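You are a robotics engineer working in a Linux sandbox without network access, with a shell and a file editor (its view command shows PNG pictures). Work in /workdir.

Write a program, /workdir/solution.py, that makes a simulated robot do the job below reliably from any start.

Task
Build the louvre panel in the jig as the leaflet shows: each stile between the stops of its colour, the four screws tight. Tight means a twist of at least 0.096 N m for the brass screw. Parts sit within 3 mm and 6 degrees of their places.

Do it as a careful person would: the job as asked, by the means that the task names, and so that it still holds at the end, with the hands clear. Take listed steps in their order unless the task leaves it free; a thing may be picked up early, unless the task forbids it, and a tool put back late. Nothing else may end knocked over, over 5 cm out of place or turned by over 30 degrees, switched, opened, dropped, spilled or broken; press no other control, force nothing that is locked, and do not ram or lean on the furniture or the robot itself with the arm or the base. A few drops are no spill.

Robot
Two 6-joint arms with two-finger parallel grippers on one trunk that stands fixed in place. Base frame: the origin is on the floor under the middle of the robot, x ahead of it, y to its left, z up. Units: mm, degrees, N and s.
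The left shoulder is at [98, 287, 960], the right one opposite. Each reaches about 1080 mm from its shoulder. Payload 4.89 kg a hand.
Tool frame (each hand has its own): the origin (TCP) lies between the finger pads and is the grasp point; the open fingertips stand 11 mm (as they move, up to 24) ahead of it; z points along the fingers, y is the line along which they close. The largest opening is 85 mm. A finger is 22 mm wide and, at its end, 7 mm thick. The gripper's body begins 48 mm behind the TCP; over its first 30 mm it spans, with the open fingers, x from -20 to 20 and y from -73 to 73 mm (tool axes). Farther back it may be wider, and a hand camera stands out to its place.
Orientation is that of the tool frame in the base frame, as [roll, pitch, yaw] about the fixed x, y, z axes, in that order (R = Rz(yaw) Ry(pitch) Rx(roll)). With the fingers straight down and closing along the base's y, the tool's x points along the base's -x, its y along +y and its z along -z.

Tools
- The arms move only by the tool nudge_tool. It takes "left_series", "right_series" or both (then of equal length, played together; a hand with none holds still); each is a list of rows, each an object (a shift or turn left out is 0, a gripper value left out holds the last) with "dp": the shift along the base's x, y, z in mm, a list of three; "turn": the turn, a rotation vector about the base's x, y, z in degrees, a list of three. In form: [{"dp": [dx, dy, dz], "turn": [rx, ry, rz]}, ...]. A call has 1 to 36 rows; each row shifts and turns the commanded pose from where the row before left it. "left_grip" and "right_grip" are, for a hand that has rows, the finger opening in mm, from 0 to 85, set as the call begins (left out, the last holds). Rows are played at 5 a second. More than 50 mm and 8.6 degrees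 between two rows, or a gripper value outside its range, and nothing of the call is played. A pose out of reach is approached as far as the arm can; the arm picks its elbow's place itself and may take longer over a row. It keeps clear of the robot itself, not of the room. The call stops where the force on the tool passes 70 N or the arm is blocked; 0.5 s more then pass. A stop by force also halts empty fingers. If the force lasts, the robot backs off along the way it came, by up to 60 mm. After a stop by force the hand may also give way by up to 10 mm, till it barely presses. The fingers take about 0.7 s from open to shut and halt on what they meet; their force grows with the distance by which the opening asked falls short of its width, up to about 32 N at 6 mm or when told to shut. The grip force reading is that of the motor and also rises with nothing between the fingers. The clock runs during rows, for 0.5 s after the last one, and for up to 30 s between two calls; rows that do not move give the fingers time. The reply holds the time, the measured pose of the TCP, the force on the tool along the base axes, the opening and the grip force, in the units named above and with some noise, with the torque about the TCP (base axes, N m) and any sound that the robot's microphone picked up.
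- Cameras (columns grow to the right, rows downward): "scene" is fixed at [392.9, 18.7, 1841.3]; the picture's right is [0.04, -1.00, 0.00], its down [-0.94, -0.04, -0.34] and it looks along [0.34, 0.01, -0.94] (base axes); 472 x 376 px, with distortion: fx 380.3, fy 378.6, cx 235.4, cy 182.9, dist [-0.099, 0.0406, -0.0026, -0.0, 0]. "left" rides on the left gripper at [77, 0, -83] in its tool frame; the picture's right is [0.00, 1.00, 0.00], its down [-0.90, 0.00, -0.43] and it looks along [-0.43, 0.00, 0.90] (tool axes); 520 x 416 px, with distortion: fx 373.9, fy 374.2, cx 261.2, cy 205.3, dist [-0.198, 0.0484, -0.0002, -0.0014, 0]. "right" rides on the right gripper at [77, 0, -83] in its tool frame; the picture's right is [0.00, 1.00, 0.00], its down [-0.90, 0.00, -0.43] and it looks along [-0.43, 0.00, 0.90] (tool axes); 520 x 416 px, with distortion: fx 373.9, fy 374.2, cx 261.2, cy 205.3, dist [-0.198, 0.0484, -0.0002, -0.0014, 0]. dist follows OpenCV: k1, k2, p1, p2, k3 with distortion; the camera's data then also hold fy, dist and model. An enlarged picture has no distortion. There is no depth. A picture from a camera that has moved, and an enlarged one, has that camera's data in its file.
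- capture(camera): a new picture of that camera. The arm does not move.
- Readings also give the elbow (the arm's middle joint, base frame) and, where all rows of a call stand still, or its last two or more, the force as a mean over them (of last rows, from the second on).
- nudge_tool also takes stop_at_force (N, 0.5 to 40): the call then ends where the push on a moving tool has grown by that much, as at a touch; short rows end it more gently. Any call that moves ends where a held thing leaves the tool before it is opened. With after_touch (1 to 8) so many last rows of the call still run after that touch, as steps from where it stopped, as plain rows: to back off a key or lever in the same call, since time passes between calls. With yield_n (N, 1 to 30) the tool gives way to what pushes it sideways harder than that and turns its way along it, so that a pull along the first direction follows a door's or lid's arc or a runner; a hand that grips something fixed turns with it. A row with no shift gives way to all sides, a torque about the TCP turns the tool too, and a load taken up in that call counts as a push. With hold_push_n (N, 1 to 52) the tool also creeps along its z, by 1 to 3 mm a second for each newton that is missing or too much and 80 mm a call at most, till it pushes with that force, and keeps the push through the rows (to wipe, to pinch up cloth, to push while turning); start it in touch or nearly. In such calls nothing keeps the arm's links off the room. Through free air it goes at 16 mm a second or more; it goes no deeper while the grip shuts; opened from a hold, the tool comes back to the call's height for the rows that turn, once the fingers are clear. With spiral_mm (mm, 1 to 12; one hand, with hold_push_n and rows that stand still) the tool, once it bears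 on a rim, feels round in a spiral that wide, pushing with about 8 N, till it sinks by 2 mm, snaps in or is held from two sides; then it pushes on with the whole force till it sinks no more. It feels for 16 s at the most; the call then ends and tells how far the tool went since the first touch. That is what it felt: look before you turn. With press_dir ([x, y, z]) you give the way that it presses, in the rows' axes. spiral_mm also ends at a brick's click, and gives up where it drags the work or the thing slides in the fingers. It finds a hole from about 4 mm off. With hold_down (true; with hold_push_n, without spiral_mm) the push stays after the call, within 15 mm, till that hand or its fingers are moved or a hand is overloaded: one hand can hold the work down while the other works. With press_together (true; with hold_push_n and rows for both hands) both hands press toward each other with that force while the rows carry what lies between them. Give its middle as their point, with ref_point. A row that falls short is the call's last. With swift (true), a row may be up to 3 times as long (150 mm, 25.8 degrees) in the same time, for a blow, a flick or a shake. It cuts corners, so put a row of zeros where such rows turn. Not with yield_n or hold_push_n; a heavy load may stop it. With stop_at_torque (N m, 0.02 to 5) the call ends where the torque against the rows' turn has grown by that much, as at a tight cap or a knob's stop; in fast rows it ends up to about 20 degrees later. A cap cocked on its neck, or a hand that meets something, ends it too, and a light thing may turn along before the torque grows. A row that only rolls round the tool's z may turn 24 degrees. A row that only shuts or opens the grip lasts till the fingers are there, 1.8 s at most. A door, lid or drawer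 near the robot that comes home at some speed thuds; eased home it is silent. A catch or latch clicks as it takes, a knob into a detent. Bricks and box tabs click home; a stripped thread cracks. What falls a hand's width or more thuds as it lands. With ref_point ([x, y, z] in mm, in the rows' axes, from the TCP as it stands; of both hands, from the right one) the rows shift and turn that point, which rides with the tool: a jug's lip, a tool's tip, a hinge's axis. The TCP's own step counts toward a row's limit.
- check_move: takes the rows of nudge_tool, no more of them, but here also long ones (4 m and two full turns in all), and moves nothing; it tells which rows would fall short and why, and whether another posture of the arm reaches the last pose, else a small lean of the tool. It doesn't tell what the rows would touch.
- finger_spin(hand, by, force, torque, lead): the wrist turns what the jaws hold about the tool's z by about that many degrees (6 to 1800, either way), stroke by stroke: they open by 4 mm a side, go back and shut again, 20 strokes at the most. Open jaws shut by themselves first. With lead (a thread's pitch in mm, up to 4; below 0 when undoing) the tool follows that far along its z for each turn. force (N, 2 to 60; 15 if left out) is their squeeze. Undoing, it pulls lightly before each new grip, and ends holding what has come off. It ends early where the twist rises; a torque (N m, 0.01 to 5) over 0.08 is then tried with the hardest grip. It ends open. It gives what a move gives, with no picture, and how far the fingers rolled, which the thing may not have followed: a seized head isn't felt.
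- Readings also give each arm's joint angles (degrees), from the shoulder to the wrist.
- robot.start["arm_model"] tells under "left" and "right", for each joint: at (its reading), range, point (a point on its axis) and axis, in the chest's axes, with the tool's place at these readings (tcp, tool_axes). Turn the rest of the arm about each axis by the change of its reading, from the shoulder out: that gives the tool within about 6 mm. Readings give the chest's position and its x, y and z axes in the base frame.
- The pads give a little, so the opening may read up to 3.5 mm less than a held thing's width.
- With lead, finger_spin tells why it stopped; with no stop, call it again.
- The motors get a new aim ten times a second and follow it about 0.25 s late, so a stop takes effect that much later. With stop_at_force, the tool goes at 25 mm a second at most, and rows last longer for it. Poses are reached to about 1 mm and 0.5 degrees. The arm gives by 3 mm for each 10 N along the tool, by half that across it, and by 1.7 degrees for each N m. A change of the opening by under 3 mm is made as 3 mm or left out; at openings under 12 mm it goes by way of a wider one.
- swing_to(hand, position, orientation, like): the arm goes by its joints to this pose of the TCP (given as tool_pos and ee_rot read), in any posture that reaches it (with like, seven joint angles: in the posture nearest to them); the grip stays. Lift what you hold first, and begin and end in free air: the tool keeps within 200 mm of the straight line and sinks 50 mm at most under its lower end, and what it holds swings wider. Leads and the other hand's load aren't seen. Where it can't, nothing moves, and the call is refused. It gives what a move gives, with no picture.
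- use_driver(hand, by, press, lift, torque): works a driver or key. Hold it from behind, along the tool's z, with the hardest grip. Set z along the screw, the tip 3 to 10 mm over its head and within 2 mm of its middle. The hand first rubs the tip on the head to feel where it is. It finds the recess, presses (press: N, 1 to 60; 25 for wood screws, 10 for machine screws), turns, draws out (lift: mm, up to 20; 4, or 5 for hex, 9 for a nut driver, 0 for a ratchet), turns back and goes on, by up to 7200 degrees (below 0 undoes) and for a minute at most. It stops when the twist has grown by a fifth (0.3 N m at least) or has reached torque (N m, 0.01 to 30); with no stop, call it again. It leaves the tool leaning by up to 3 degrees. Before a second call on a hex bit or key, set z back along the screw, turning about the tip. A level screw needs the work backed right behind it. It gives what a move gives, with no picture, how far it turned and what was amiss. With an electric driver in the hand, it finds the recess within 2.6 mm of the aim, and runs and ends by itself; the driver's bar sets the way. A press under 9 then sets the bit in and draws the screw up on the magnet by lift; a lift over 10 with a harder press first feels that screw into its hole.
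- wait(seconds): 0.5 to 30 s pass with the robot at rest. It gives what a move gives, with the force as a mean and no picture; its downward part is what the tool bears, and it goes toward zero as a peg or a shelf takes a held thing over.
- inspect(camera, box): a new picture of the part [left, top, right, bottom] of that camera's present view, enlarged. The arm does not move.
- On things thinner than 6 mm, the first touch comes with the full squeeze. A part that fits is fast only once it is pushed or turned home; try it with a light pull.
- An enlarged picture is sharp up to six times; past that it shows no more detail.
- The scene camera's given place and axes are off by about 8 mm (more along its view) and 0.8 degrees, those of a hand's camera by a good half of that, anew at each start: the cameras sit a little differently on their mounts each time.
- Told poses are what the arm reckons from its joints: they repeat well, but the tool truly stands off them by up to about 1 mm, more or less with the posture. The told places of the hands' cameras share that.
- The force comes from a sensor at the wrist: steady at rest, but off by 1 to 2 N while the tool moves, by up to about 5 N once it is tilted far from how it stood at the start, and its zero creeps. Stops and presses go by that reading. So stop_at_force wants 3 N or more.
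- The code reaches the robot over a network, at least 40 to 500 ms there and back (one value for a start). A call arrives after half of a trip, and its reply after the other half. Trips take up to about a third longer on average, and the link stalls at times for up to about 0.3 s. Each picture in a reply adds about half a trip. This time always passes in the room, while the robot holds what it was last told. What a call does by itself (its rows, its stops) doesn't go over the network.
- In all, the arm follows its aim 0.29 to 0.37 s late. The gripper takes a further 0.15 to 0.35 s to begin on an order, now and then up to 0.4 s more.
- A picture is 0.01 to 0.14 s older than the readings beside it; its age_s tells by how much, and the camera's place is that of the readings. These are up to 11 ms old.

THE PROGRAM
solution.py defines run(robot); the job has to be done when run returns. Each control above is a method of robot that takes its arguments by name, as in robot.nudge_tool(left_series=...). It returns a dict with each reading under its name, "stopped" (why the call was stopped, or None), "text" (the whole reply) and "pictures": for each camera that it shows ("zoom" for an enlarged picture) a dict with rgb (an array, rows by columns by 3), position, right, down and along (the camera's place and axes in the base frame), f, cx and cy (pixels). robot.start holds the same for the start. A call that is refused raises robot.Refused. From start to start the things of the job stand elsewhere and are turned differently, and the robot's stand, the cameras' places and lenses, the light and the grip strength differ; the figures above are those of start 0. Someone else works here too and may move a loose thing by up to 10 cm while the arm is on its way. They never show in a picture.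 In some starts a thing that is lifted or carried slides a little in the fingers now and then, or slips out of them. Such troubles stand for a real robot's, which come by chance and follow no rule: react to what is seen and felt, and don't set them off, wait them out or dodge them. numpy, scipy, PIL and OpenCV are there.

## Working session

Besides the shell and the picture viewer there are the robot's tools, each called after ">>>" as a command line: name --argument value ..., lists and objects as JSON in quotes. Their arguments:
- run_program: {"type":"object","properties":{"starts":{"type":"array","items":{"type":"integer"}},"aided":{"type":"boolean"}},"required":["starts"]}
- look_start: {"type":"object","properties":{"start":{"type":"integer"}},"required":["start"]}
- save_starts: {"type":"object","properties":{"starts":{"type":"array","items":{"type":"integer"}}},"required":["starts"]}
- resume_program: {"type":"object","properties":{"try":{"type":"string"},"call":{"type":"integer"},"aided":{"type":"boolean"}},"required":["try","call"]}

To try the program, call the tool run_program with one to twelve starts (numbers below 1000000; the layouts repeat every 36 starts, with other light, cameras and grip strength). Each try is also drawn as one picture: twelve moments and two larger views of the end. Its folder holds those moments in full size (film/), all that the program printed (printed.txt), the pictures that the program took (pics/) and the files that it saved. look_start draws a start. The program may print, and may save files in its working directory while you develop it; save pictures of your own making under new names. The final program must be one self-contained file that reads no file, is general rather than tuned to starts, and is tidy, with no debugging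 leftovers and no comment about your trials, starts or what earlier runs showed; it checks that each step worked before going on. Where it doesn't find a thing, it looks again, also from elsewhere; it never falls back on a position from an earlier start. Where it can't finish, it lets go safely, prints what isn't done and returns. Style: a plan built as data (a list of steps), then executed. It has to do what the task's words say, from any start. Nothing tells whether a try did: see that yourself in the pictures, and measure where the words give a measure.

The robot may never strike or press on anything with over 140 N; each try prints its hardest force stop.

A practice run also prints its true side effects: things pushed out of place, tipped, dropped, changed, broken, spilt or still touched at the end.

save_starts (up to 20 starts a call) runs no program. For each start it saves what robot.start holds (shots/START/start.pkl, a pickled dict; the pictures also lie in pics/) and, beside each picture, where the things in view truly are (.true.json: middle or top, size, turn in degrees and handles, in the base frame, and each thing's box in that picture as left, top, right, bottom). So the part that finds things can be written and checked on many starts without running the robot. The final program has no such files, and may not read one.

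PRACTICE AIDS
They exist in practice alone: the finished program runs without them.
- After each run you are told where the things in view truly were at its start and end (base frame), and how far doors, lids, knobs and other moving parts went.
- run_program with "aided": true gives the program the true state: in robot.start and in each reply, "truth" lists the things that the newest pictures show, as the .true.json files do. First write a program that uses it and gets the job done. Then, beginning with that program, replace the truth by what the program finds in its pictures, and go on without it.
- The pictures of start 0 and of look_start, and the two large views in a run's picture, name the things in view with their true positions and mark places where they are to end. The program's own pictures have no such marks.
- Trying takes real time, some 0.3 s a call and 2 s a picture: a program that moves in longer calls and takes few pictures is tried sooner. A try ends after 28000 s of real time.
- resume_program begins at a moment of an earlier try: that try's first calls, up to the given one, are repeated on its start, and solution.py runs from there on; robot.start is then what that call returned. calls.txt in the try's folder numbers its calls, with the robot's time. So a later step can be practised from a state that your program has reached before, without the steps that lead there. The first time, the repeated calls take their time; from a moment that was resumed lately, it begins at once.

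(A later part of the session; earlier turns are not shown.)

>>> run_program --starts '[1022,1023,1024,1025,1026,1027,1028,1029,1030,1031,1032,1033]'

```text
start 1022: the program ran to its end; ended at 1683 s after 782 calls; force stops 0; side effects: none; picture: runs/067_start1022/film.png
truly, at the start (base frame, mm): red-tipped stile middle [813.0, -220.0, 758.0], turned 180.0 degrees; louvre rail middle [765.0, -486.0, 758.0], turned -99.0 degrees; cover bead middle [787.0, -344.0, 754.0], turned 0.0 degrees; blue-tipped stile middle [850.0, -284.0, 758.0], turned 3.0 degrees; louvre rail middle [688.0, -624.0, 758.0], turned -175.0 degrees; cover bead middle [788.0, -406.0, 754.0], turned 0.0 degrees; louvre slat middle [714.0, 391.0, 767.0], turned 0.0 degrees; louvre slat middle [712.0, 359.0, 767.0], turned 0.0 degrees; louvre slat middle [710.0, 327.0, 767.0], turned 0.0 degrees; louvre slat middle [708.0, 295.0, 767.0], turned 0.0 degrees; louvre slat middle [706.0, 263.0, 767.0], turned 0.0 degrees; louvre slat middle [704.0, 231.0, 767.0], turned 0.0 degrees; brass screw middle [890.0, 381.0, 756.0], turned -73.0 degrees; brass screw middle [904.0, 333.0, 756.0], turned -73.0 degrees; brass screw middle [919.0, 285.0, 756.0], turned -73.0 degrees; brass screw middle [933.0, 237.0, 756.0], turned -73.0 degrees
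truly, at the end (base frame, mm): red-tipped stile middle [688.0, 0.0, 770.0], turned -90.0 degrees; louvre rail middle [778.0, 119.0, 770.0], turned 90.0 degrees; cover bead middle [688.0, 0.0, 792.0], turned -90.0 degrees; blue-tipped stile middle [868.0, -1.0, 770.0], turned -90.0 degrees; louvre rail middle [778.0, -120.0, 770.0], turned 90.0 degrees; cover bead middle [868.0, -2.0, 792.0], turned 90.0 degrees; louvre slat middle [778.0, 16.0, 771.0], turned -90.0 degrees; louvre slat middle [778.0, -48.0, 771.0], turned -90.0 degrees; louvre slat middle [778.0, -16.0, 771.0], turned -90.0 degrees; louvre slat middle [778.0, 80.0, 771.0], turned -90.0 degrees; louvre slat middle [778.0, 48.0, 771.0], turned -90.0 degrees; louvre slat middle [778.0, -80.0, 771.0], turned -90.0 degrees; brass screw middle [683.0, -70.0, 788.0], turned 177.0 degrees; brass screw middle [873.0, -71.0, 788.0], turned 155.0 degrees; cross screwdriver middle [711.0, 493.0, 841.0], turned 30.0 degrees; electric cross screwdriver middle [785.0, 535.0, 899.0], turned 31.0 degrees
truly, parts that move: way bar (green end pushed in: it drives in; red: o slides from -5 (shut) to 5 (open) mm: 5 at the start, 5 to 5 on the way, 5 at the end; electric cross screwdriver shaft turns from 0 (shut) to 360 (open) degrees: -1983.1 at the start, -7752.7 to -1983.1 on the way, -7752.7 at the end
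The panel is built.

start 1023: the program ran to its end; ended at 1759 s after 886 calls; force stops 0; side effects: none; picture: runs/067_start1023/film.png
truly, at the start (base frame, mm): red-tipped stile middle [758.0, -203.0, 758.0], turned 1.0 degrees; louvre rail middle [749.0, -475.0, 758.0], turned -91.0 degrees; cover bead middle [787.0, -345.0, 754.0], turned 4.0 degrees; blue-tipped stile middle [846.0, -265.0, 758.0], turned -5.0 degrees; louvre rail middle [835.0, -598.0, 758.0], turned 157.0 degrees; cover bead middle [791.0, -407.0, 754.0], turned 4.0 degrees; louvre slat middle [709.0, 409.0, 767.0], turned 0.0 degrees; louvre slat middle [711.0, 377.0, 767.0], turned 0.0 degrees; louvre slat middle [714.0, 345.0, 767.0], turned 0.0 degrees; louvre slat middle [717.0, 314.0, 767.0], turned 0.0 degrees; louvre slat middle [719.0, 282.0, 767.0], turned 0.0 degrees; louvre slat middle [722.0, 250.0, 767.0], turned 0.0 degrees; brass screw middle [932.0, 347.0, 743.0], turned 47.0 degrees; brass screw middle [856.0, 311.0, 756.0], turned -86.0 degrees; brass screw middle [860.0, 261.0, 756.0], turned -86.0 degrees; brass screw middle [863.0, 211.0, 756.0], turned -86.0 degrees
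truly, at the end (base frame, mm): red-tipped stile middle [688.0, 0.0, 770.0], turned -90.0 degrees; louvre rail middle [778.0, 119.0, 770.0], turned -90.0 degrees; cover bead middle [867.0, -1.0, 792.0], turned 90.0 degrees; blue-tipped stile middle [868.0, -1.0, 770.0], turned -90.0 degrees; louvre rail middle [778.0, -120.0, 770.0], turned 90.0 degrees; cover bead middle [688.0, -1.0, 792.0], turned -90.0 degrees; louvre slat middle [778.0, -48.0, 771.0], turned -90.0 degrees; louvre slat middle [778.0, 48.0, 771.0], turned -90.0 degrees; louvre slat middle [778.0, -80.0, 771.0], turned -90.0 degrees; louvre slat middle [778.0, 16.0, 771.0], turned -90.0 degrees; louvre slat middle [778.0, 80.0, 771.0], turned -90.0 degrees; louvre slat middle [778.0, -16.0, 771.0], turned -90.0 degrees; brass screw middle [683.0, -70.0, 788.0], turned 120.0 degrees; cross screwdriver middle [727.0, 511.0, 841.0], turned 14.0 degrees; electric cross screwdriver middle [810.0, 531.0, 899.0], turned 15.0 degrees; way bar (green end pushed in: it drives in; red: o middle [810.0, 526.0, 848.0], slid to 5.0 (shut -5.0, open 5.0)
truly, parts that move: way bar (green end pushed in: it drives in; red: o slides from -5 (shut) to 5 (open) mm: 5 at the start, 5 to 5 on the way, 5 at the end; electric cross screwdriver shaft turns from 0 (shut) to 360 (open) degrees: -1913.8 at the start, -7743.9 to -1913.8 on the way, -7743.9 at the end
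stand screw 4 in its hole: the screw 4 does not show where it was
The panel is built.

start 1024: the program ran to its end; ended at 1414 s after 935 calls; force stops 0; side effects: none; picture: runs/067_start1024/film.png
truly, at the start (base frame, mm): red-tipped stile middle [771.0, -162.0, 758.0], turned 0.0 degrees; louvre rail middle [883.0, -454.0, 758.0], turned -91.0 degrees; cover bead middle [780.0, -289.0, 754.0], turned 3.0 degrees; blue-tipped stile middle [819.0, -228.0, 758.0], turned 0.0 degrees; louvre rail middle [804.0, -576.0, 758.0], turned 26.0 degrees; cover bead middle [783.0, -350.0, 754.0], turned 3.0 degrees; louvre slat middle [729.0, 425.0, 767.0], turned 110.0 degrees; louvre slat middle [730.0, 393.0, 767.0], turned 90.0 degrees; louvre slat middle [730.0, 361.0, 767.0], turned 110.0 degrees; louvre slat middle [731.0, 329.0, 767.0], turned 90.0 degrees; louvre slat middle [731.0, 297.0, 767.0], turned 110.0 degrees; louvre slat middle [732.0, 265.0, 767.0], turned 90.0 degrees; brass screw middle [935.0, 438.0, 756.0], turned -103.0 degrees; brass screw middle [923.0, 389.0, 756.0], turned -103.0 degrees; brass screw middle [912.0, 340.0, 756.0], turned -103.0 degrees; brass screw middle [868.0, 232.0, 743.0], turned 132.0 degrees
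truly, at the end (base frame, mm): red-tipped stile middle [688.0, 49.0, 770.0], turned -90.0 degrees; louvre rail middle [778.0, 170.0, 770.0], turned -90.0 degrees; cover bead middle [780.0, -289.0, 754.0], turned 3.0 degrees; blue-tipped stile middle [868.0, 50.0, 770.0], turned -90.0 degrees; louvre rail middle [778.0, -70.0, 770.0], turned -90.0 degrees; cover bead middle [783.0, -350.0, 754.0], turned 3.0 degrees; louvre slat middle [729.0, 425.0, 767.0], turned 91.0 degrees; louvre slat middle [730.0, 393.0, 767.0], turned 91.0 degrees; louvre slat middle [778.0, 98.0, 771.0], turned -90.0 degrees; louvre slat middle [778.0, 130.0, 771.0], turned -90.0 degrees; louvre slat middle [778.0, 66.0, 771.0], turned -90.0 degrees; louvre slat middle [90.0, 191.0, 49.0], turned -136.0 degrees; cross screwdriver middle [690.0, 542.0, 841.0], turned 26.0 degrees; electric cross screwdriver middle [765.0, 577.0, 899.0], turned 26.0 degrees; slat comb middle [731.0, 345.0, 751.0], turned -89.0 degrees; tool block middle [727.0, 560.0, 775.0], turned 26.0 degrees
slide in slat 4: the slat does not enter its grooves
slide in slat 4: the slat does not enter its grooves
slide in slat 4: the slat does not enter its grooves
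slide in slat 4: the slat does not enter its grooves
slide in slat 4: the slat does not enter its grooves
slide in slat 4: the slat does not enter its grooves
slide in slat 4: the slat does not enter its grooves
slide in slat 4: the slat has shifted in the right hand
Not done: slide in slat 4; slide in slat 5; slide in slat 6; lay the far bead; lay the near bead; stand screw 1 in its hole; stand screw 2 in its hole; stand screw 3 in its hole; stand screw 4 in its hole; tighten screw 1; tighten screw 2; tighten screw 3; tighten screw 4; put the driver back; clear the hands

start 1025: the program ran to its end; ended at 1846 s after 907 calls; force stops 0; side effects: none; picture: runs/067_start1025/film.png
truly, at the start (base frame, mm): red-tipped stile middle [774.0, -264.0, 758.0], turned -7.0 degrees; louvre rail middle [798.0, -526.0, 758.0], turned -95.0 degrees; cover bead middle [845.0, -396.0, 754.0], turned 176.0 degrees; blue-tipped stile middle [783.0, -327.0, 758.0], turned 0.0 degrees; louvre rail middle [784.0, -597.0, 758.0], turned -102.0 degrees; cover bead middle [814.0, -447.0, 754.0], turned -5.0 degrees; louvre slat middle [739.0, 320.0, 767.0], turned 124.0 degrees; louvre slat middle [740.0, 288.0, 767.0], turned 124.0 degrees; louvre slat middle [741.0, 256.0, 767.0], turned 0.0 degrees; louvre slat middle [742.0, 224.0, 767.0], turned 124.0 degrees; louvre slat middle [743.0, 192.0, 767.0], turned 0.0 degrees; louvre slat middle [744.0, 160.0, 767.0], turned 124.0 degrees; brass screw middle [926.0, 392.0, 743.0], turned -40.0 degrees; brass screw middle [921.0, 247.0, 756.0], turned -84.0 degrees; brass screw middle [926.0, 197.0, 756.0], turned -84.0 degrees; brass screw middle [950.0, 20.0, 743.0], turned -33.0 degrees
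truly, at the end (base frame, mm): red-tipped stile middle [688.0, -50.0, 770.0], turned -90.0 degrees; louvre rail middle [778.0, 70.0, 770.0], turned 90.0 degrees; cover bead middle [689.0, -49.0, 792.0], turned -90.0 degrees; blue-tipped stile middle [868.0, -50.0, 770.0], turned -90.0 degrees; louvre rail middle [778.0, -170.0, 770.0], turned 90.0 degrees; cover bead middle [868.0, -51.0, 792.0], turned 90.0 degrees; louvre slat middle [778.0, -34.0, 771.0], turned -90.0 degrees; louvre slat middle [778.0, -98.0, 771.0], turned -90.0 degrees; louvre slat middle [778.0, 30.0, 771.0], turned -90.0 degrees; louvre slat middle [778.0, -2.0, 771.0], turned -90.0 degrees; louvre slat middle [778.0, -130.0, 771.0], turned -90.0 degrees; louvre slat middle [778.0, -66.0, 771.0], turned -90.0 degrees; brass screw middle [873.0, 20.0, 788.0], turned 178.0 degrees; brass screw middle [683.0, -120.0, 788.0], turned 69.0 degrees; cross screwdriver middle [688.0, 438.0, 841.0], turned 10.0 degrees; electric cross screwdriver middle [772.0, 450.0, 899.0], turned 10.0 degrees
truly, parts that move: way bar (green end pushed in: it drives in; red: o slides from -5 (shut) to 5 (open) mm: 5 at the start, 5 to 5 on the way, 5 at the end; electric cross screwdriver shaft turns from 0 (shut) to 360 (open) degrees: -1951.3 at the start, -7653.9 to -1951.3 on the way, -7653.9 at the end
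The panel is built.

start 1026: the program ran to its end; ended at 1099 s after 691 calls; force stops 0; side effects: none; picture: runs/067_start1026/film.png
truly, at the start (base frame, mm): red-tipped stile middle [768.0, -202.0, 758.0], turned -2.0 degrees; louvre rail middle [759.0, -500.0, 758.0], turned -97.0 degrees; cover bead middle [820.0, -342.0, 754.0], turned -8.0 degrees; blue-tipped stile middle [839.0, -274.0, 758.0], turned 0.0 degrees; louvre rail middle [764.0, -594.0, 758.0], turned 106.0 degrees; cover bead middle [811.0, -403.0, 754.0], turned -8.0 degrees; louvre slat middle [744.0, 371.0, 767.0], turned 45.0 degrees; louvre slat middle [744.0, 339.0, 767.0], turned 45.0 degrees; louvre slat middle [743.0, 307.0, 767.0], turned 45.0 degrees; louvre slat middle [743.0, 275.0, 767.0], turned 45.0 degrees; louvre slat middle [743.0, 243.0, 767.0], turned 45.0 degrees; louvre slat middle [742.0, 211.0, 767.0], turned 45.0 degrees; brass screw middle [968.0, 478.0, 743.0], turned 134.0 degrees; brass screw middle [892.0, 312.0, 756.0], turned -93.0 degrees; brass screw middle [889.0, 262.0, 756.0], turned -93.0 degrees; brass screw middle [886.0, 212.0, 756.0], turned -93.0 degrees
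truly, at the end (base frame, mm): red-tipped stile middle [688.0, 0.0, 770.0], turned -90.0 degrees; louvre rail middle [778.0, 120.0, 770.0], turned 90.0 degrees; cover bead middle [820.0, -342.0, 754.0], turned -8.0 degrees; blue-tipped stile middle [868.0, 0.0, 770.0], turned -90.0 degrees; louvre rail middle [778.0, -120.0, 770.0], turned 90.0 degrees; cover bead middle [811.0, -403.0, 754.0], turned -8.0 degrees; louvre slat middle [916.0, -62.0, 819.0], turned 126.0 degrees; louvre slat middle [884.0, -59.0, 819.0], turned 125.0 degrees; louvre slat middle [778.0, 80.0, 771.0], turned -90.0 degrees; louvre slat middle [779.0, 48.0, 771.0], turned -90.0 degrees; louvre slat middle [778.0, 16.0, 771.0], turned -90.0 degrees; louvre slat middle [765.0, -55.0, 808.0], turned -101.0 degrees; cross screwdriver middle [701.0, 470.0, 841.0], turned 11.0 degrees; electric cross screwdriver middle [783.0, 484.0, 899.0], turned 11.0 degrees; tool block middle [741.0, 477.0, 775.0], turned 11.0 degrees; bead rest middle [815.0, -375.0, 745.0], turned -98.0 degrees
truly, parts that move: way bar (green end pushed in: it drives in; red: o slides from -5 (shut) to 5 (open) mm: 5 at the start, 5 to 5 on the way, 5 at the end
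fit the right rail: the rail 2 does not go down into its place
slide in slat 4: the slat does not enter its grooves
slide in slat 4: the slat does not enter its grooves
slide in slat 4: no free way for the right hand
slide in slat 4: no free way for the right hand
slide in slat 4: no free way for the right hand
slide in slat 4: no free way for the right hand
slide in slat 4: no free way for the right hand
slide in slat 4: no free way for the right hand
Not done: slide in slat 4; slide in slat 5; slide in slat 6; lay the far bead; lay the near bead; stand screw 1 in its hole; stand screw 2 in its hole; stand screw 3 in its hole; stand screw 4 in its hole; tighten screw 1; tighten screw 2; tighten screw 3; tighten screw 4; put the driver back; clear the hands

start 1027: the program ran to its end; ended at 1555 s after 844 calls; force stops 0; side effects: none; picture: runs/067_start1027/film.png
truly, at the start (base frame, mm): red-tipped stile middle [852.0, -211.0, 758.0], turned -4.0 degrees; louvre rail middle [824.0, -491.0, 758.0], turned -90.0 degrees; cover bead middle [837.0, -352.0, 754.0], turned 3.0 degrees; blue-tipped stile middle [836.0, -287.0, 758.0], turned 1.0 degrees; louvre rail middle [843.0, -590.0, 758.0], turned -93.0 degrees; cover bead middle [840.0, -414.0, 754.0], turned 3.0 degrees; louvre slat middle [795.0, 400.0, 767.0], turned 0.0 degrees; louvre slat middle [790.0, 369.0, 767.0], turned 0.0 degrees; louvre slat middle [786.0, 337.0, 767.0], turned 0.0 degrees; louvre slat middle [781.0, 305.0, 767.0], turned 0.0 degrees; louvre slat middle [777.0, 273.0, 767.0], turned 0.0 degrees; louvre slat middle [772.0, 242.0, 767.0], turned 0.0 degrees; brass screw middle [1044.0, 402.0, 743.0], turned 163.0 degrees; brass screw middle [996.0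, 154.0, 756.0], turned -60.0 degrees; cross screwdriver middle [742.0, 507.0, 841.0], turned 10.0 degrees; electric cross screwdriver middle [823.0, 521.0, 899.0], turned 10.0 degrees
truly, at the end (base frame, mm): red-tipped stile middle [738.0, 0.0, 770.0], turned -90.0 degrees; louvre rail middle [828.0, 120.0, 770.0], turned 90.0 degrees; cover bead middle [739.0, -1.0, 792.0], turned -90.0 degrees; blue-tipped stile middle [918.0, -1.0, 770.0], turned -90.0 degrees; louvre rail middle [828.0, -120.0, 770.0], turned 90.0 degrees; cover bead middle [918.0, -1.0, 792.0], turned 90.0 degrees; louvre slat middle [828.0, -16.0, 771.0], turned -90.0 degrees; louvre slat middle [828.0, -48.0, 771.0], turned -90.0 degrees; louvre slat middle [828.0, -80.0, 771.0], turned -90.0 degrees; louvre slat middle [828.0, 16.0, 771.0], turned -90.0 degrees; louvre slat middle [828.0, 80.0, 771.0], turned -90.0 degrees; louvre slat middle [828.0, 48.0, 771.0], turned -90.0 degrees; brass screw middle [733.0, -70.0, 788.0], turned 131.0 degrees; cross screwdriver middle [742.0, 507.0, 841.0], turned 10.0 degrees; electric cross screwdriver middle [825.0, 522.0, 899.0], turned 10.0 degrees; way bar (green end pushed in: it drives in; red: o middle [826.0, 517.0, 848.0], slid to 5.0 (shut -5.0, open 5.0)
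truly, parts that move: way bar (green end pushed in: it drives in; red: o slides from -5 (shut) to 5 (open) mm: 5 at the start, 5 to 5 on the way, 5 at the end; electric cross screwdriver shaft turns from 0 (shut) to 360 (open) degrees: -1950.5 at the start, -7802.6 to -1950.5 on the way, -7802.5 at the end
The panel is built.

start 1028: the program ran to its end; ended at 1266 s after 725 calls; force stops 0; side effects: none; picture: runs/067_start1028/film.png
truly, at the start (base frame, mm): red-tipped stile middle [828.0, -305.0, 758.0], turned 4.0 degrees; louvre rail middle [782.0, -583.0, 758.0], turned -94.0 degrees; cover bead middle [833.0, -444.0, 754.0], turned 3.0 degrees; blue-tipped stile middle [840.0, -376.0, 758.0], turned -2.0 degrees; louvre rail middle [857.0, -705.0, 758.0], turned 175.0 degrees; cover bead middle [836.0, -506.0, 754.0], turned 3.0 degrees; louvre slat middle [765.0, 262.0, 767.0], turned 90.0 degrees; louvre slat middle [765.0, 230.0, 767.0], turned 90.0 degrees; louvre slat middle [764.0, 198.0, 767.0], turned 90.0 degrees; louvre slat middle [764.0, 166.0, 767.0], turned 90.0 degrees; louvre slat middle [763.0, 134.0, 767.0], turned 90.0 degrees; louvre slat middle [763.0, 102.0, 767.0], turned 90.0 degrees; brass screw middle [1034.0, 274.0, 743.0], turned 93.0 degrees; brass screw middle [962.0, 225.0, 756.0], turned -102.0 degrees; brass screw middle [951.0, 176.0, 756.0], turned -102.0 degrees; brass screw middle [940.0, 127.0, 756.0], turned -102.0 degrees
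truly, at the end (base frame, mm): red-tipped stile middle [738.0, -100.0, 770.0], turned -90.0 degrees; louvre rail middle [828.0, -221.0, 770.0], turned 90.0 degrees; cover bead middle [833.0, -444.0, 754.0], turned 3.0 degrees; blue-tipped stile middle [918.0, -100.0, 770.0], turned -90.0 degrees; louvre rail middle [828.0, 20.0, 770.0], turned 90.0 degrees; cover bead middle [836.0, -506.0, 754.0], turned 3.0 degrees; louvre slat middle [827.0, -84.0, 771.0], turned -90.0 degrees; louvre slat middle [828.0, -148.0, 771.0], turned -90.0 degrees; louvre slat middle [827.0, -52.0, 771.0], turned -90.0 degrees; louvre slat middle [828.0, -20.0, 771.0], turned -90.0 degrees; louvre slat middle [735.0, 74.0, 763.0], turned -99.0 degrees; louvre slat middle [828.0, -116.0, 771.0], turned -90.0 degrees; cross screwdriver middle [772.0, 382.0, 841.0], turned 26.0 degrees; electric cross screwdriver middle [847.0, 417.0, 899.0], turned 26.0 degrees; tool block middle [809.0, 400.0, 775.0], turned 26.0 degrees
slide in slat 2: the slat 2 has slipped out of the left hand
slide in slat 6: the slat 6 has slipped out of the left hand
slide in slat 6: the slat 6 lies too close to something
slide in slat 6: the slat 6 does not show where it was
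slide in slat 6: the slat is not home
slide in slat 6: the slat 6 lies too close to something
slide in slat 6: the slat 6 lies too close to something
slide in slat 6: the slat 6 lies too close to something
slide in slat 6: the slat 6 is not where it was
Not done: slide in slat 6; lay the far bead; lay the near bead; stand screw 1 in its hole; stand screw 2 in its hole; stand screw 3 in its hole; stand screw 4 in its hole; tighten screw 1; tighten screw 2; tighten screw 3; tighten screw 4; put the driver back; clear the hands

start 1029: the program ran to its end; ended at 1693 s after 941 calls; force stops 0; side effects: none; picture: runs/067_start1029/film.png
truly, at the start (base frame, mm): red-tipped stile middle [825.0, -330.0, 758.0], turned 0.0 degrees; louvre rail middle [803.0, -562.0, 758.0], turned -87.0 degrees; cover bead middle [914.0, -426.0, 753.0], turned 0.0 degrees; blue-tipped stile middle [833.0, -377.0, 758.0], turned 0.0 degrees; louvre rail middle [764.0, -658.0, 758.0], turned -90.0 degrees; cover bead middle [833.0, -504.0, 754.0], turned 0.0 degrees; louvre slat middle [788.0, 274.0, 767.0], turned -37.0 degrees; louvre slat middle [784.0, 242.0, 767.0], turned -37.0 degrees; louvre slat middle [780.0, 210.0, 767.0], turned -37.0 degrees; louvre slat middle [775.0, 178.0, 767.0], turned -37.0 degrees; louvre slat middle [771.0, 147.0, 767.0], turned -37.0 degrees; louvre slat middle [767.0, 115.0, 767.0], turned -37.0 degrees; brass screw middle [976.0, 384.0, 743.0], turned 153.0 degrees; brass screw middle [929.0, 226.0, 756.0], turned -86.0 degrees; brass screw middle [932.0, 176.0, 756.0], turned -86.0 degrees; brass screw middle [935.0, 126.0, 756.0], turned -86.0 degrees
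truly, at the end (base frame, mm): red-tipped stile middle [738.0, -100.0, 770.0], turned -90.0 degrees; louvre rail middle [828.0, 20.0, 770.0], turned -90.0 degrees; cover bead middle [917.0, -101.0, 792.0], turned 90.0 degrees; blue-tipped stile middle [918.0, -100.0, 770.0], turned -90.0 degrees; louvre rail middle [828.0, -220.0, 770.0], turned -90.0 degrees; cover bead middle [739.0, -100.0, 792.0], turned -90.0 degrees; louvre slat middle [828.0, -84.0, 771.0], turned -90.0 degrees; louvre slat middle [828.0, -148.0, 771.0], turned -90.0 degrees; louvre slat middle [828.0, -52.0, 771.0], turned -90.0 degrees; louvre slat middle [828.0, -20.0, 771.0], turned -90.0 degrees; louvre slat middle [828.0, -180.0, 771.0], turned -90.0 degrees; louvre slat middle [828.0, -116.0, 771.0], turned -90.0 degrees; brass screw middle [733.0, -30.0, 788.0], turned 55.0 degrees; brass screw middle [733.0, -170.0, 788.0], turned 100.0 degrees; brass screw middle [923.0, -170.0, 788.0], turned 133.0 degrees; cross screwdriver middle [750.0, 385.0, 841.0], turned 12.0 degrees
truly, parts that move: way bar (green end pushed in: it drives in; red: o slides from -5 (shut) to 5 (open) mm: 5 at the start, 5 to 5 on the way, 5 at the end; electric cross screwdriver shaft turns from 0 (shut) to 360 (open) degrees: -1912.3 at the start, -7658.6 to -1912.3 on the way, -7658.6 at the end
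slide in slat 2: the slat 2 does not show where it was
lay the near bead: the bead 2 is not quite in its place
stand screw 4 in its hole: the fingers did not close on the screw 4
The panel is built.

start 1030: the program ran to its end; ended at 1592 s after 898 calls; force stops 0; side effects: none; picture: runs/067_start1030/film.png
truly, at the start (base frame, mm): red-tipped stile middle [771.0, -312.0, 758.0], turned 4.0 degrees; louvre rail middle [873.0, -640.0, 758.0], turned 20.0 degrees; cover bead middle [799.0, -168.0, 756.0], turned 179.0 degrees; blue-tipped stile middle [844.0, -382.0, 758.0], turned 0.0 degrees; louvre rail middle [705.0, -710.0, 758.0], turned -5.0 degrees; cover bead middle [919.0, -490.0, 752.0], turned -175.0 degrees; louvre slat middle [725.0, 293.0, 767.0], turned 0.0 degrees; louvre slat middle [728.0, 261.0, 767.0], turned 0.0 degrees; louvre slat middle [731.0, 230.0, 767.0], turned 0.0 degrees; louvre slat middle [734.0, 198.0, 767.0], turned 0.0 degrees; louvre slat middle [737.0, 166.0, 767.0], turned 0.0 degrees; louvre slat middle [740.0, 134.0, 767.0], turned 0.0 degrees; brass screw middle [893.0, 286.0, 756.0], turned -81.0 degrees; brass screw middle [901.0, 237.0, 756.0], turned -81.0 degrees; brass screw middle [909.0, 187.0, 756.0], turned -81.0 degrees; brass screw middle [917.0, 138.0, 756.0], turned -81.0 degrees
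truly, at the end (base frame, mm): red-tipped stile middle [688.0, -101.0, 770.0], turned -90.0 degrees; louvre rail middle [777.0, -220.0, 770.0], turned -90.0 degrees; cover bead middle [868.0, -101.0, 792.0], turned 90.0 degrees; blue-tipped stile middle [868.0, -101.0, 770.0], turned -90.0 degrees; louvre rail middle [779.0, 19.0, 770.0], turned -90.0 degrees; cover bead middle [689.0, -101.0, 792.0], turned -90.0 degrees; louvre slat middle [778.0, -52.0, 771.0], turned -90.0 degrees; louvre slat middle [778.0, -84.0, 771.0], turned -90.0 degrees; louvre slat middle [778.0, -180.0, 771.0], turned -90.0 degrees; louvre slat middle [778.0, -20.0, 771.0], turned -90.0 degrees; louvre slat middle [778.0, -148.0, 771.0], turned -90.0 degrees; louvre slat middle [778.0, -116.0, 771.0], turned -90.0 degrees; brass screw middle [683.0, -171.0, 788.0], turned 107.0 degrees; brass screw middle [873.0, -31.0, 788.0], turned 153.0 degrees; cross screwdriver middle [803.0, 421.0, 841.0], turned -2.0 degrees; electric cross screwdriver middle [887.0, 418.0, 899.0], turned -1.0 degrees
truly, parts that move: way bar (green end pushed in: it drives in; red: o slides from -5 (shut) to 5 (open) mm: 5 at the start, 5 to 5 on the way, 5 at the end; electric cross screwdriver shaft turns from 0 (shut) to 360 (open) degrees: -3876.7 at the start, -7700 to -3876.7 on the way, -7700 at the end
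slide in slat 2: the slat 2 is not where it was
slide in slat 2: the slat 2 is not where it was
The panel is built.

start 1031: the program ran to its end; ended at 1808 s after 966 calls; force stops 0; side effects: none; picture: runs/067_start1031/film.png
truly, at the start (base frame, mm): red-tipped stile middle [804.0, -223.0, 758.0], turned -2.0 degrees; louvre rail middle [737.0, -484.0, 758.0], turned -95.0 degrees; cover bead middle [769.0, -346.0, 754.0], turned 5.0 degrees; blue-tipped stile middle [774.0, -281.0, 758.0], turned -1.0 degrees; louvre rail middle [794.0, -568.0, 758.0], turned -74.0 degrees; cover bead middle [774.0, -407.0, 754.0], turned 5.0 degrees; louvre slat middle [722.0, 374.0, 767.0], turned -135.0 degrees; louvre slat middle [724.0, 342.0, 767.0], turned -135.0 degrees; louvre slat middle [726.0, 310.0, 767.0], turned -135.0 degrees; louvre slat middle [728.0, 278.0, 767.0], turned -135.0 degrees; louvre slat middle [730.0, 246.0, 767.0], turned -90.0 degrees; louvre slat middle [732.0, 214.0, 767.0], turned -135.0 degrees; brass screw middle [859.0, 403.0, 743.0], turned 12.0 degrees; brass screw middle [927.0, 339.0, 756.0], turned -94.0 degrees; brass screw middle [924.0, 289.0, 756.0], turned -94.0 degrees; brass screw middle [941.0, 96.0, 743.0], turned 134.0 degrees
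truly, at the end (base frame, mm): red-tipped stile middle [688.0, 0.0, 770.0], turned -90.0 degrees; louvre rail middle [778.0, 120.0, 770.0], turned 90.0 degrees; cover bead middle [688.0, -1.0, 792.0], turned -90.0 degrees; blue-tipped stile middle [868.0, 0.0, 770.0], turned -90.0 degrees; louvre rail middle [778.0, -120.0, 770.0], turned -90.0 degrees; cover bead middle [868.0, 0.0, 792.0], turned 90.0 degrees; louvre slat middle [778.0, -16.0, 771.0], turned -90.0 degrees; louvre slat middle [778.0, 16.0, 771.0], turned -90.0 degrees; louvre slat middle [778.0, 48.0, 771.0], turned -90.0 degrees; louvre slat middle [778.0, 80.0, 771.0], turned -90.0 degrees; louvre slat middle [778.0, -48.0, 771.0], turned -90.0 degrees; louvre slat middle [778.0, -80.0, 771.0], turned -90.0 degrees; brass screw middle [683.0, -70.0, 788.0], turned 107.0 degrees; cross screwdriver middle [827.0, 495.0, 841.0], turned 36.0 degrees; slat comb middle [730.0, 284.0, 751.0], turned -85.0 degrees; bead rest middle [772.0, -379.0, 745.0], turned -85.0 degrees
truly, parts that move: way bar (green end pushed in: it drives in; red: o slides from -5 (shut) to 5 (open) mm: 5 at the start, 5 to 5 on the way, 5 at the end; electric cross screwdriver shaft turns from 0 (shut) to 360 (open) degrees: -1946.6 at the start, -7906.6 to -1946.6 on the way, -7906.6 at the end
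lay the red stile: the red stile does not show where it was
lay the blue stile: the blue stile has slipped out of the right hand
slide in slat 6: the slat 6 is not where it was
The panel is built.

start 1032: the program ran to its end; ended at 1640 s after 842 calls; force stops 0; side effects: none; picture: runs/067_start1032/film.png
truly, at the start (base frame, mm): red-tipped stile middle [829.0, -271.0, 758.0], turned -3.0 degrees; louvre rail middle [765.0, -527.0, 758.0], turned -92.0 degrees; cover bead middle [823.0, -392.0, 754.0], turned 2.0 degrees; blue-tipped stile middle [846.0, -329.0, 758.0], turned 2.0 degrees; louvre rail middle [905.0, -585.0, 758.0], turned -88.0 degrees; cover bead middle [861.0, -471.0, 754.0], turned -178.0 degrees; louvre slat middle [757.0, 338.0, 767.0], turned 0.0 degrees; louvre slat middle [760.0, 306.0, 767.0], turned 0.0 degrees; louvre slat middle [762.0, 274.0, 767.0], turned 0.0 degrees; louvre slat middle [764.0, 242.0, 767.0], turned 0.0 degrees; louvre slat middle [767.0, 210.0, 767.0], turned 0.0 degrees; louvre slat middle [769.0, 178.0, 767.0], turned 0.0 degrees; brass screw middle [909.0, 370.0, 756.0], turned -78.0 degrees; brass screw middle [920.0, 321.0, 756.0], turned -78.0 degrees; brass screw middle [931.0, 272.0, 756.0], turned -78.0 degrees; brass screw middle [941.0, 223.0, 756.0], turned -78.0 degrees
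truly, at the end (base frame, mm): red-tipped stile middle [738.0, -50.0, 770.0], turned -90.0 degrees; louvre rail middle [828.0, 70.0, 770.0], turned -90.0 degrees; cover bead middle [918.0, -50.0, 792.0], turned 90.0 degrees; blue-tipped stile middle [918.0, -51.0, 770.0], turned -90.0 degrees; louvre rail middle [828.0, -170.0, 770.0], turned -90.0 degrees; cover bead middle [738.0, -50.0, 792.0], turned -90.0 degrees; louvre slat middle [828.0, -66.0, 771.0], turned -90.0 degrees; louvre slat middle [828.0, -130.0, 771.0], turned -90.0 degrees; louvre slat middle [828.0, 30.0, 771.0], turned -90.0 degrees; louvre slat middle [828.0, -34.0, 771.0], turned -90.0 degrees; louvre slat middle [828.0, -2.0, 771.0], turned -90.0 degrees; louvre slat middle [828.0, -98.0, 771.0], turned -90.0 degrees; brass screw middle [733.0, -120.0, 788.0], turned 110.0 degrees; cross screwdriver middle [808.0, 473.0, 841.0], turned 7.0 degrees; electric cross screwdriver middle [892.0, 481.0, 899.0], turned 7.0 degrees; slat comb middle [763.0, 258.0, 751.0], turned -86.0 degrees
truly, parts that move: way bar (green end pushed in: it drives in; red: o slides from -5 (shut) to 5 (open) mm: 5 at the start, 5 to 5 on the way, 5 at the end; electric cross screwdriver shaft turns from 0 (shut) to 360 (open) degrees: -0 at the start, -7699 to -0 on the way, -7699 at the end
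The panel is built.

start 1033: the program ran to its end; ended at 1786 s after 951 calls; force stops 0; side effects: none; picture: runs/067_start1033/film.png
truly, at the start (base frame, mm): red-tipped stile middle [841.0, -165.0, 758.0], turned -4.0 degrees; louvre rail middle [829.0, -441.0, 758.0], turned -90.0 degrees; cover bead middle [833.0, -296.0, 754.0], turned 4.0 degrees; blue-tipped stile middle [832.0, -221.0, 758.0], turned 1.0 degrees; louvre rail middle [780.0, -572.0, 758.0], turned 152.0 degrees; cover bead middle [837.0, -358.0, 754.0], turned 4.0 degrees; louvre slat middle [794.0, 435.0, 767.0], turned -90.0 degrees; louvre slat middle [788.0, 403.0, 767.0], turned -90.0 degrees; louvre slat middle [781.0, 372.0, 767.0], turned -90.0 degrees; louvre slat middle [774.0, 341.0, 767.0], turned -90.0 degrees; louvre slat middle [767.0, 310.0, 767.0], turned -90.0 degrees; louvre slat middle [761.0, 278.0, 767.0], turned -90.0 degrees; brass screw middle [962.0, 402.0, 756.0], turned -93.0 degrees; brass screw middle [960.0, 352.0, 756.0], turned -93.0 degrees; brass screw middle [957.0, 303.0, 756.0], turned -93.0 degrees; cross screwdriver middle [750.0, 586.0, 841.0], turned -18.0 degrees
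truly, at the end (base frame, mm): red-tipped stile middle [738.0, 50.0, 770.0], turned -90.0 degrees; louvre rail middle [828.0, -70.0, 770.0], turned -90.0 degrees; cover bead middle [738.0, 51.0, 792.0], turned -90.0 degrees; blue-tipped stile middle [918.0, 49.0, 770.0], turned -90.0 degrees; louvre rail middle [828.0, 170.0, 770.0], turned -90.0 degrees; cover bead middle [918.0, 49.0, 792.0], turned 90.0 degrees; louvre slat middle [828.0, 2.0, 771.0], turned -90.0 degrees; louvre slat middle [828.0, 66.0, 771.0], turned -90.0 degrees; louvre slat middle [828.0, 34.0, 771.0], turned -90.0 degrees; louvre slat middle [828.0, 130.0, 771.0], turned -90.0 degrees; louvre slat middle [828.0, 98.0, 771.0], turned -90.0 degrees; louvre slat middle [828.0, -30.0, 771.0], turned -90.0 degrees; brass screw middle [733.0, -20.0, 788.0], turned -176.0 degrees; brass screw middle [923.0, -21.0, 788.0], turned 149.0 degrees; cross screwdriver middle [750.0, 586.0, 841.0], turned -18.0 degrees; electric cross screwdriver middle [831.0, 563.0, 899.0], turned -17.0 degrees
truly, parts that move: way bar (green end pushed in: it drives in; red: o slides from -5 (shut) to 5 (open) mm: 5 at the start, 5 to 5 on the way, 5 at the end; electric cross screwdriver shaft turns from 0 (shut) to 360 (open) degrees: -0 at the start, -7783.4 to -0 on the way, -7783.4 at the end
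slide in slat 4: the slat 4 has slipped out of the left hand
slide in slat 4: the slat 4 is not where it was
slide in slat 4: the slat 4 is not where it was
The panel is built.
```

```bash
cd /workdir; ls runs/067_start1024 runs/067_start1024/film; ls runs/067_start1024/pics | wc -l; ls runs/067_start1024/pics | head -5; head -5 runs/067_start1024/calls.txt
```

```text
runs/067_start1024:
calls.txt
film
film.png
pics
printed.txt
solution.py

runs/067_start1024/film:
00_0s.png
01_44s.png
02_99s.png
03_155s.png
04_217s.png
05_341s.png
06_477s.png
07_735s.png
08_860s.png
09_1006s.png
10_1239s.png
11_1414s.png
344
000_left.json
000_left.png
000_right.json
000_right.png
000_scene.json
1 1.8 s nudge_tool
2 4.3 s nudge_tool
3 5.5 s wait
4 5.6 s capture
5 8.9 s nudge_tool
```

View /workdir/runs/067_start1026/film.png

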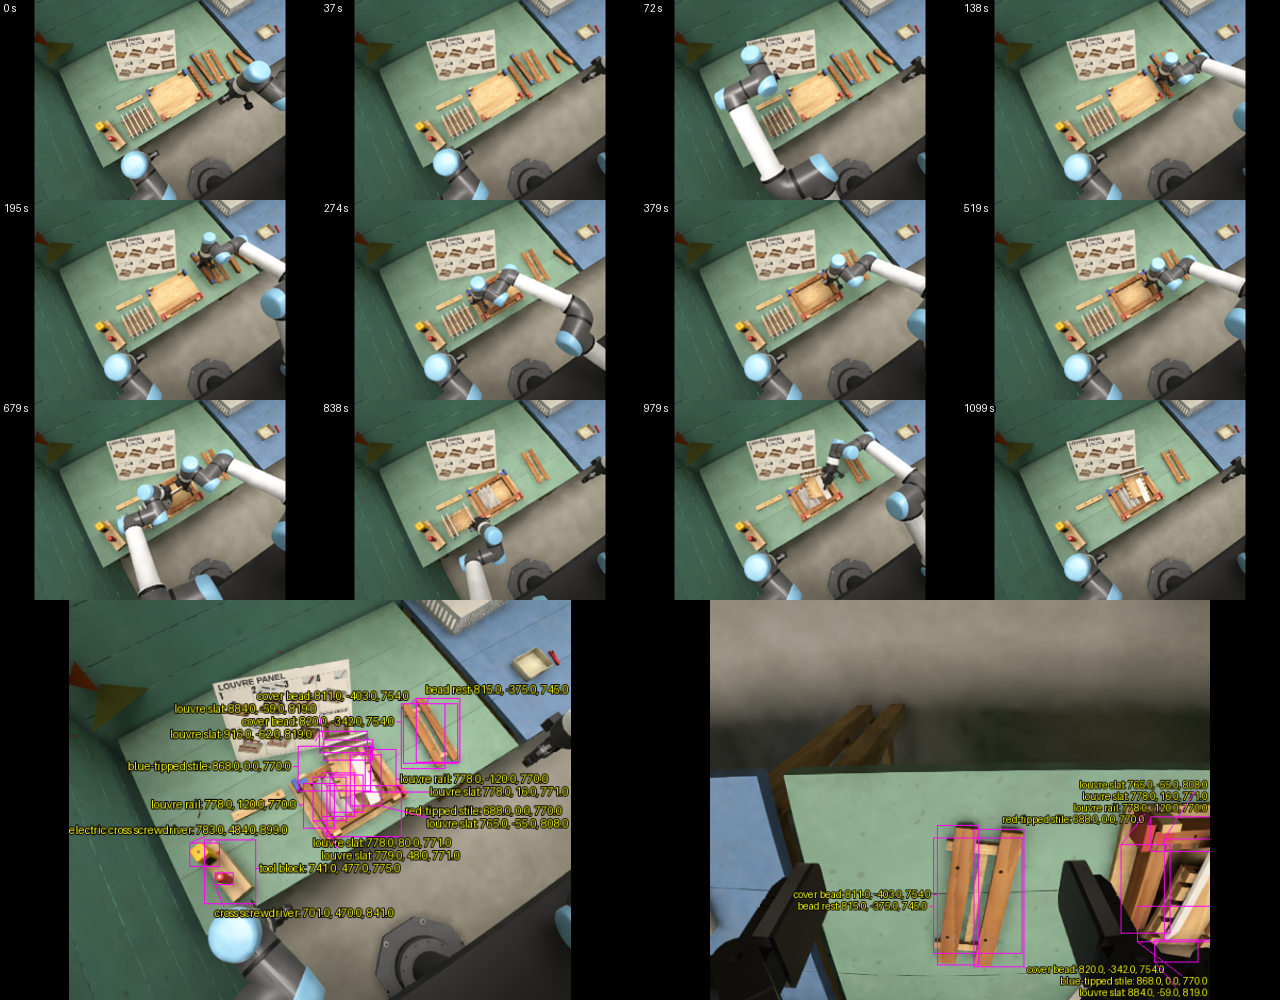

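View /workdir/runs/067_start1024/film.png

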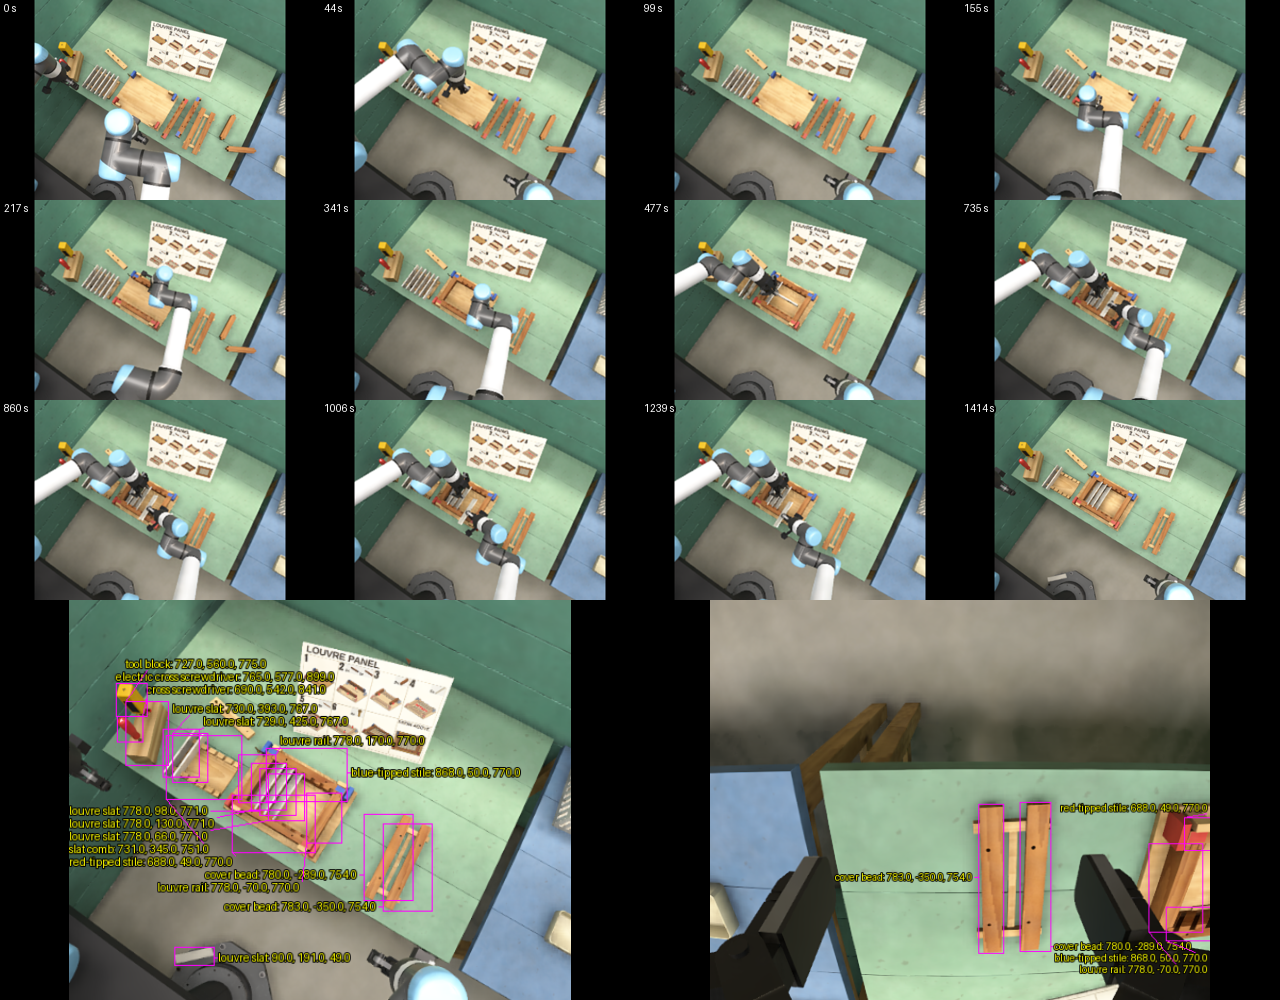

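```bash
cd /workdir && cat > mont.py <<'E'
import sys,glob,cv2,numpy as np,os
run,cols,scale=sys.argv[1],int(sys.argv[2]),float(sys.argv[3])
fs=sorted(glob.glob(f'runs/{run}/pics/*.png'))
sel=[]
for a in sys.argv[4:]:
    lo,_,hi=a.partition('-');hi=hi or lo
    sel+=[f for f in fs if int(lo)<=int(os.path.basename(f).split('_')[0])<=int(hi)]
ims=[]
for f in sel:
    im=cv2.resize(cv2.imread(f),None,fx=scale,fy=scale,interpolation=cv2.INTER_AREA if scale<1 else cv2.INTER_CUBIC)
    cv2.putText(im,os.path.basename(f)[:-4],(3,14),0,0.5,(0,255,255),1);ims.append(im)
while len(ims)%cols: ims.append(ims[0]*0)
cv2.imwrite('pics/s.png',np.vstack([np.hstack(ims[k:k+cols]) for k in range(0,len(ims),cols)]))
E
ls runs/067_start1026/pics/*.png | xargs -n1 basename | tr '\n' ' ' | sed 's/.png//g'; echo; awk '$2>790 && $2<900' runs/067_start1026/calls.txt | tr '\n' ';'; cat runs/067_start1026/pics/050_*.json
```

```text
000_left 000_right 000_scene 005_right 008_right 013_right 017_right 022_right 026_right 032_left 037_left 040_left 046_left 050_left 055_left 059_right 064_left 067_left 071_left 076_right 080_right 083_right 087_right 092_right 102_right 119_right 122_right 127_right 138_right 154_right 158_right 164_right 176_right 187_right 197_right 209_right 213_right 217_right 227_right 236_right 244_right 253_right 261_right 270_right 280_right 290_right 310_right 313_right 316_right 319_right 324_right 333_right 343_right 347_left 351_left 365_right 384_left 386_right 402_right 406_left 411_left 424_right 440_left 442_right 457_right 461_left 465_left 477_right 492_left 494_right 509_right 513_left 517_left 530_right 545_left 547_right 556_left 558_right 567_left 569_right 578_left 580_right 590_left 592_right 601_left 603_right 612_left 614_right 623_left 625_right 640_left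 642_right 651_left 653_right 662_left 664_right 673_left 675_right 684_left 686_right 696_left 698_right 707_left 709_right 718_left 720_right 
439 793.2 s nudge_tool;440 794.3 s wait;441 794.5 s capture;442 795.7 s wait;443 795.8 s capture;444 797.3 s nudge_tool;445 798.2 s nudge_tool;446 799.1 s nudge_tool;447 802.9 s nudge_tool;448 804.7 s nudge_tool;449 806.8 s nudge_tool;450 808.5 s nudge_tool;451 810.1 s nudge_tool;452 812.5 s nudge_tool;453 814.0 s nudge_tool;454 818.0 s nudge_tool;455 820.5 s nudge_tool;456 821.6 s wait;457 821.8 s capture;458 825.7 s nudge_tool;459 829.0 s nudge_tool;460 830.1 s wait;461 830.4 s capture;462 832.4 s nudge_tool;463 834.9 s nudge_tool;464 836.0 s wait;465 836.1 s capture;466 837.2 s nudge_tool;467 838.1 s nudge_tool;468 841.5 s nudge_tool;469 843.6 s nudge_tool;470 844.9 s nudge_tool;471 846.2 s nudge_tool;472 847.4 s wait;473 853.3 s nudge_tool;474 855.2 s nudge_tool;475 858.6 s nudge_tool;476 859.7 s wait;477 859.9 s capture;478 861.7 s nudge_tool;479 864.9 s nudge_tool;480 865.8 s nudge_tool;481 866.7 s nudge_tool;482 869.4 s nudge_tool;483 871.2 s nudge_tool;484 872.9 s nudge_tool;485 874.9 s nudge_tool;486 878.7 s nudge_tool;487 883.4 s nudge_tool;488 885.5 s nudge_tool;489 889.3 s nudge_tool;490 890.4 s wait;491 890.5 s capture;492 891.8 s wait;493 891.9 s capture;494 893.3 s nudge_tool;495 894.2 s nudge_tool;496 895.2 s nudge_tool;497 896.2 s nudge_tool;498 897.3 s nudge_tool;499 898.2 s nudge_tool;500 899.9 s nudge_tool;{"position": [724.2, 50.6, 1012.2], "right": [-0.8647, 0.5022, 0.0011], "down": [0.472, 0.8118, 0.3437], "along": [0.1717, 0.2978, -0.9391], "f": 373.9, "cx": 261.2, "cy": 205.3, "fy": 374.2, "dist": [-0.198, 0.0484, -0.0002, -0.0014, 0], "model": "radial", "age_s": 0.117}
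```

```bash
cd /workdir && python3 mont.py 067_start1026 3 1.0 461-465 513-547
```

```text
(no output)
```

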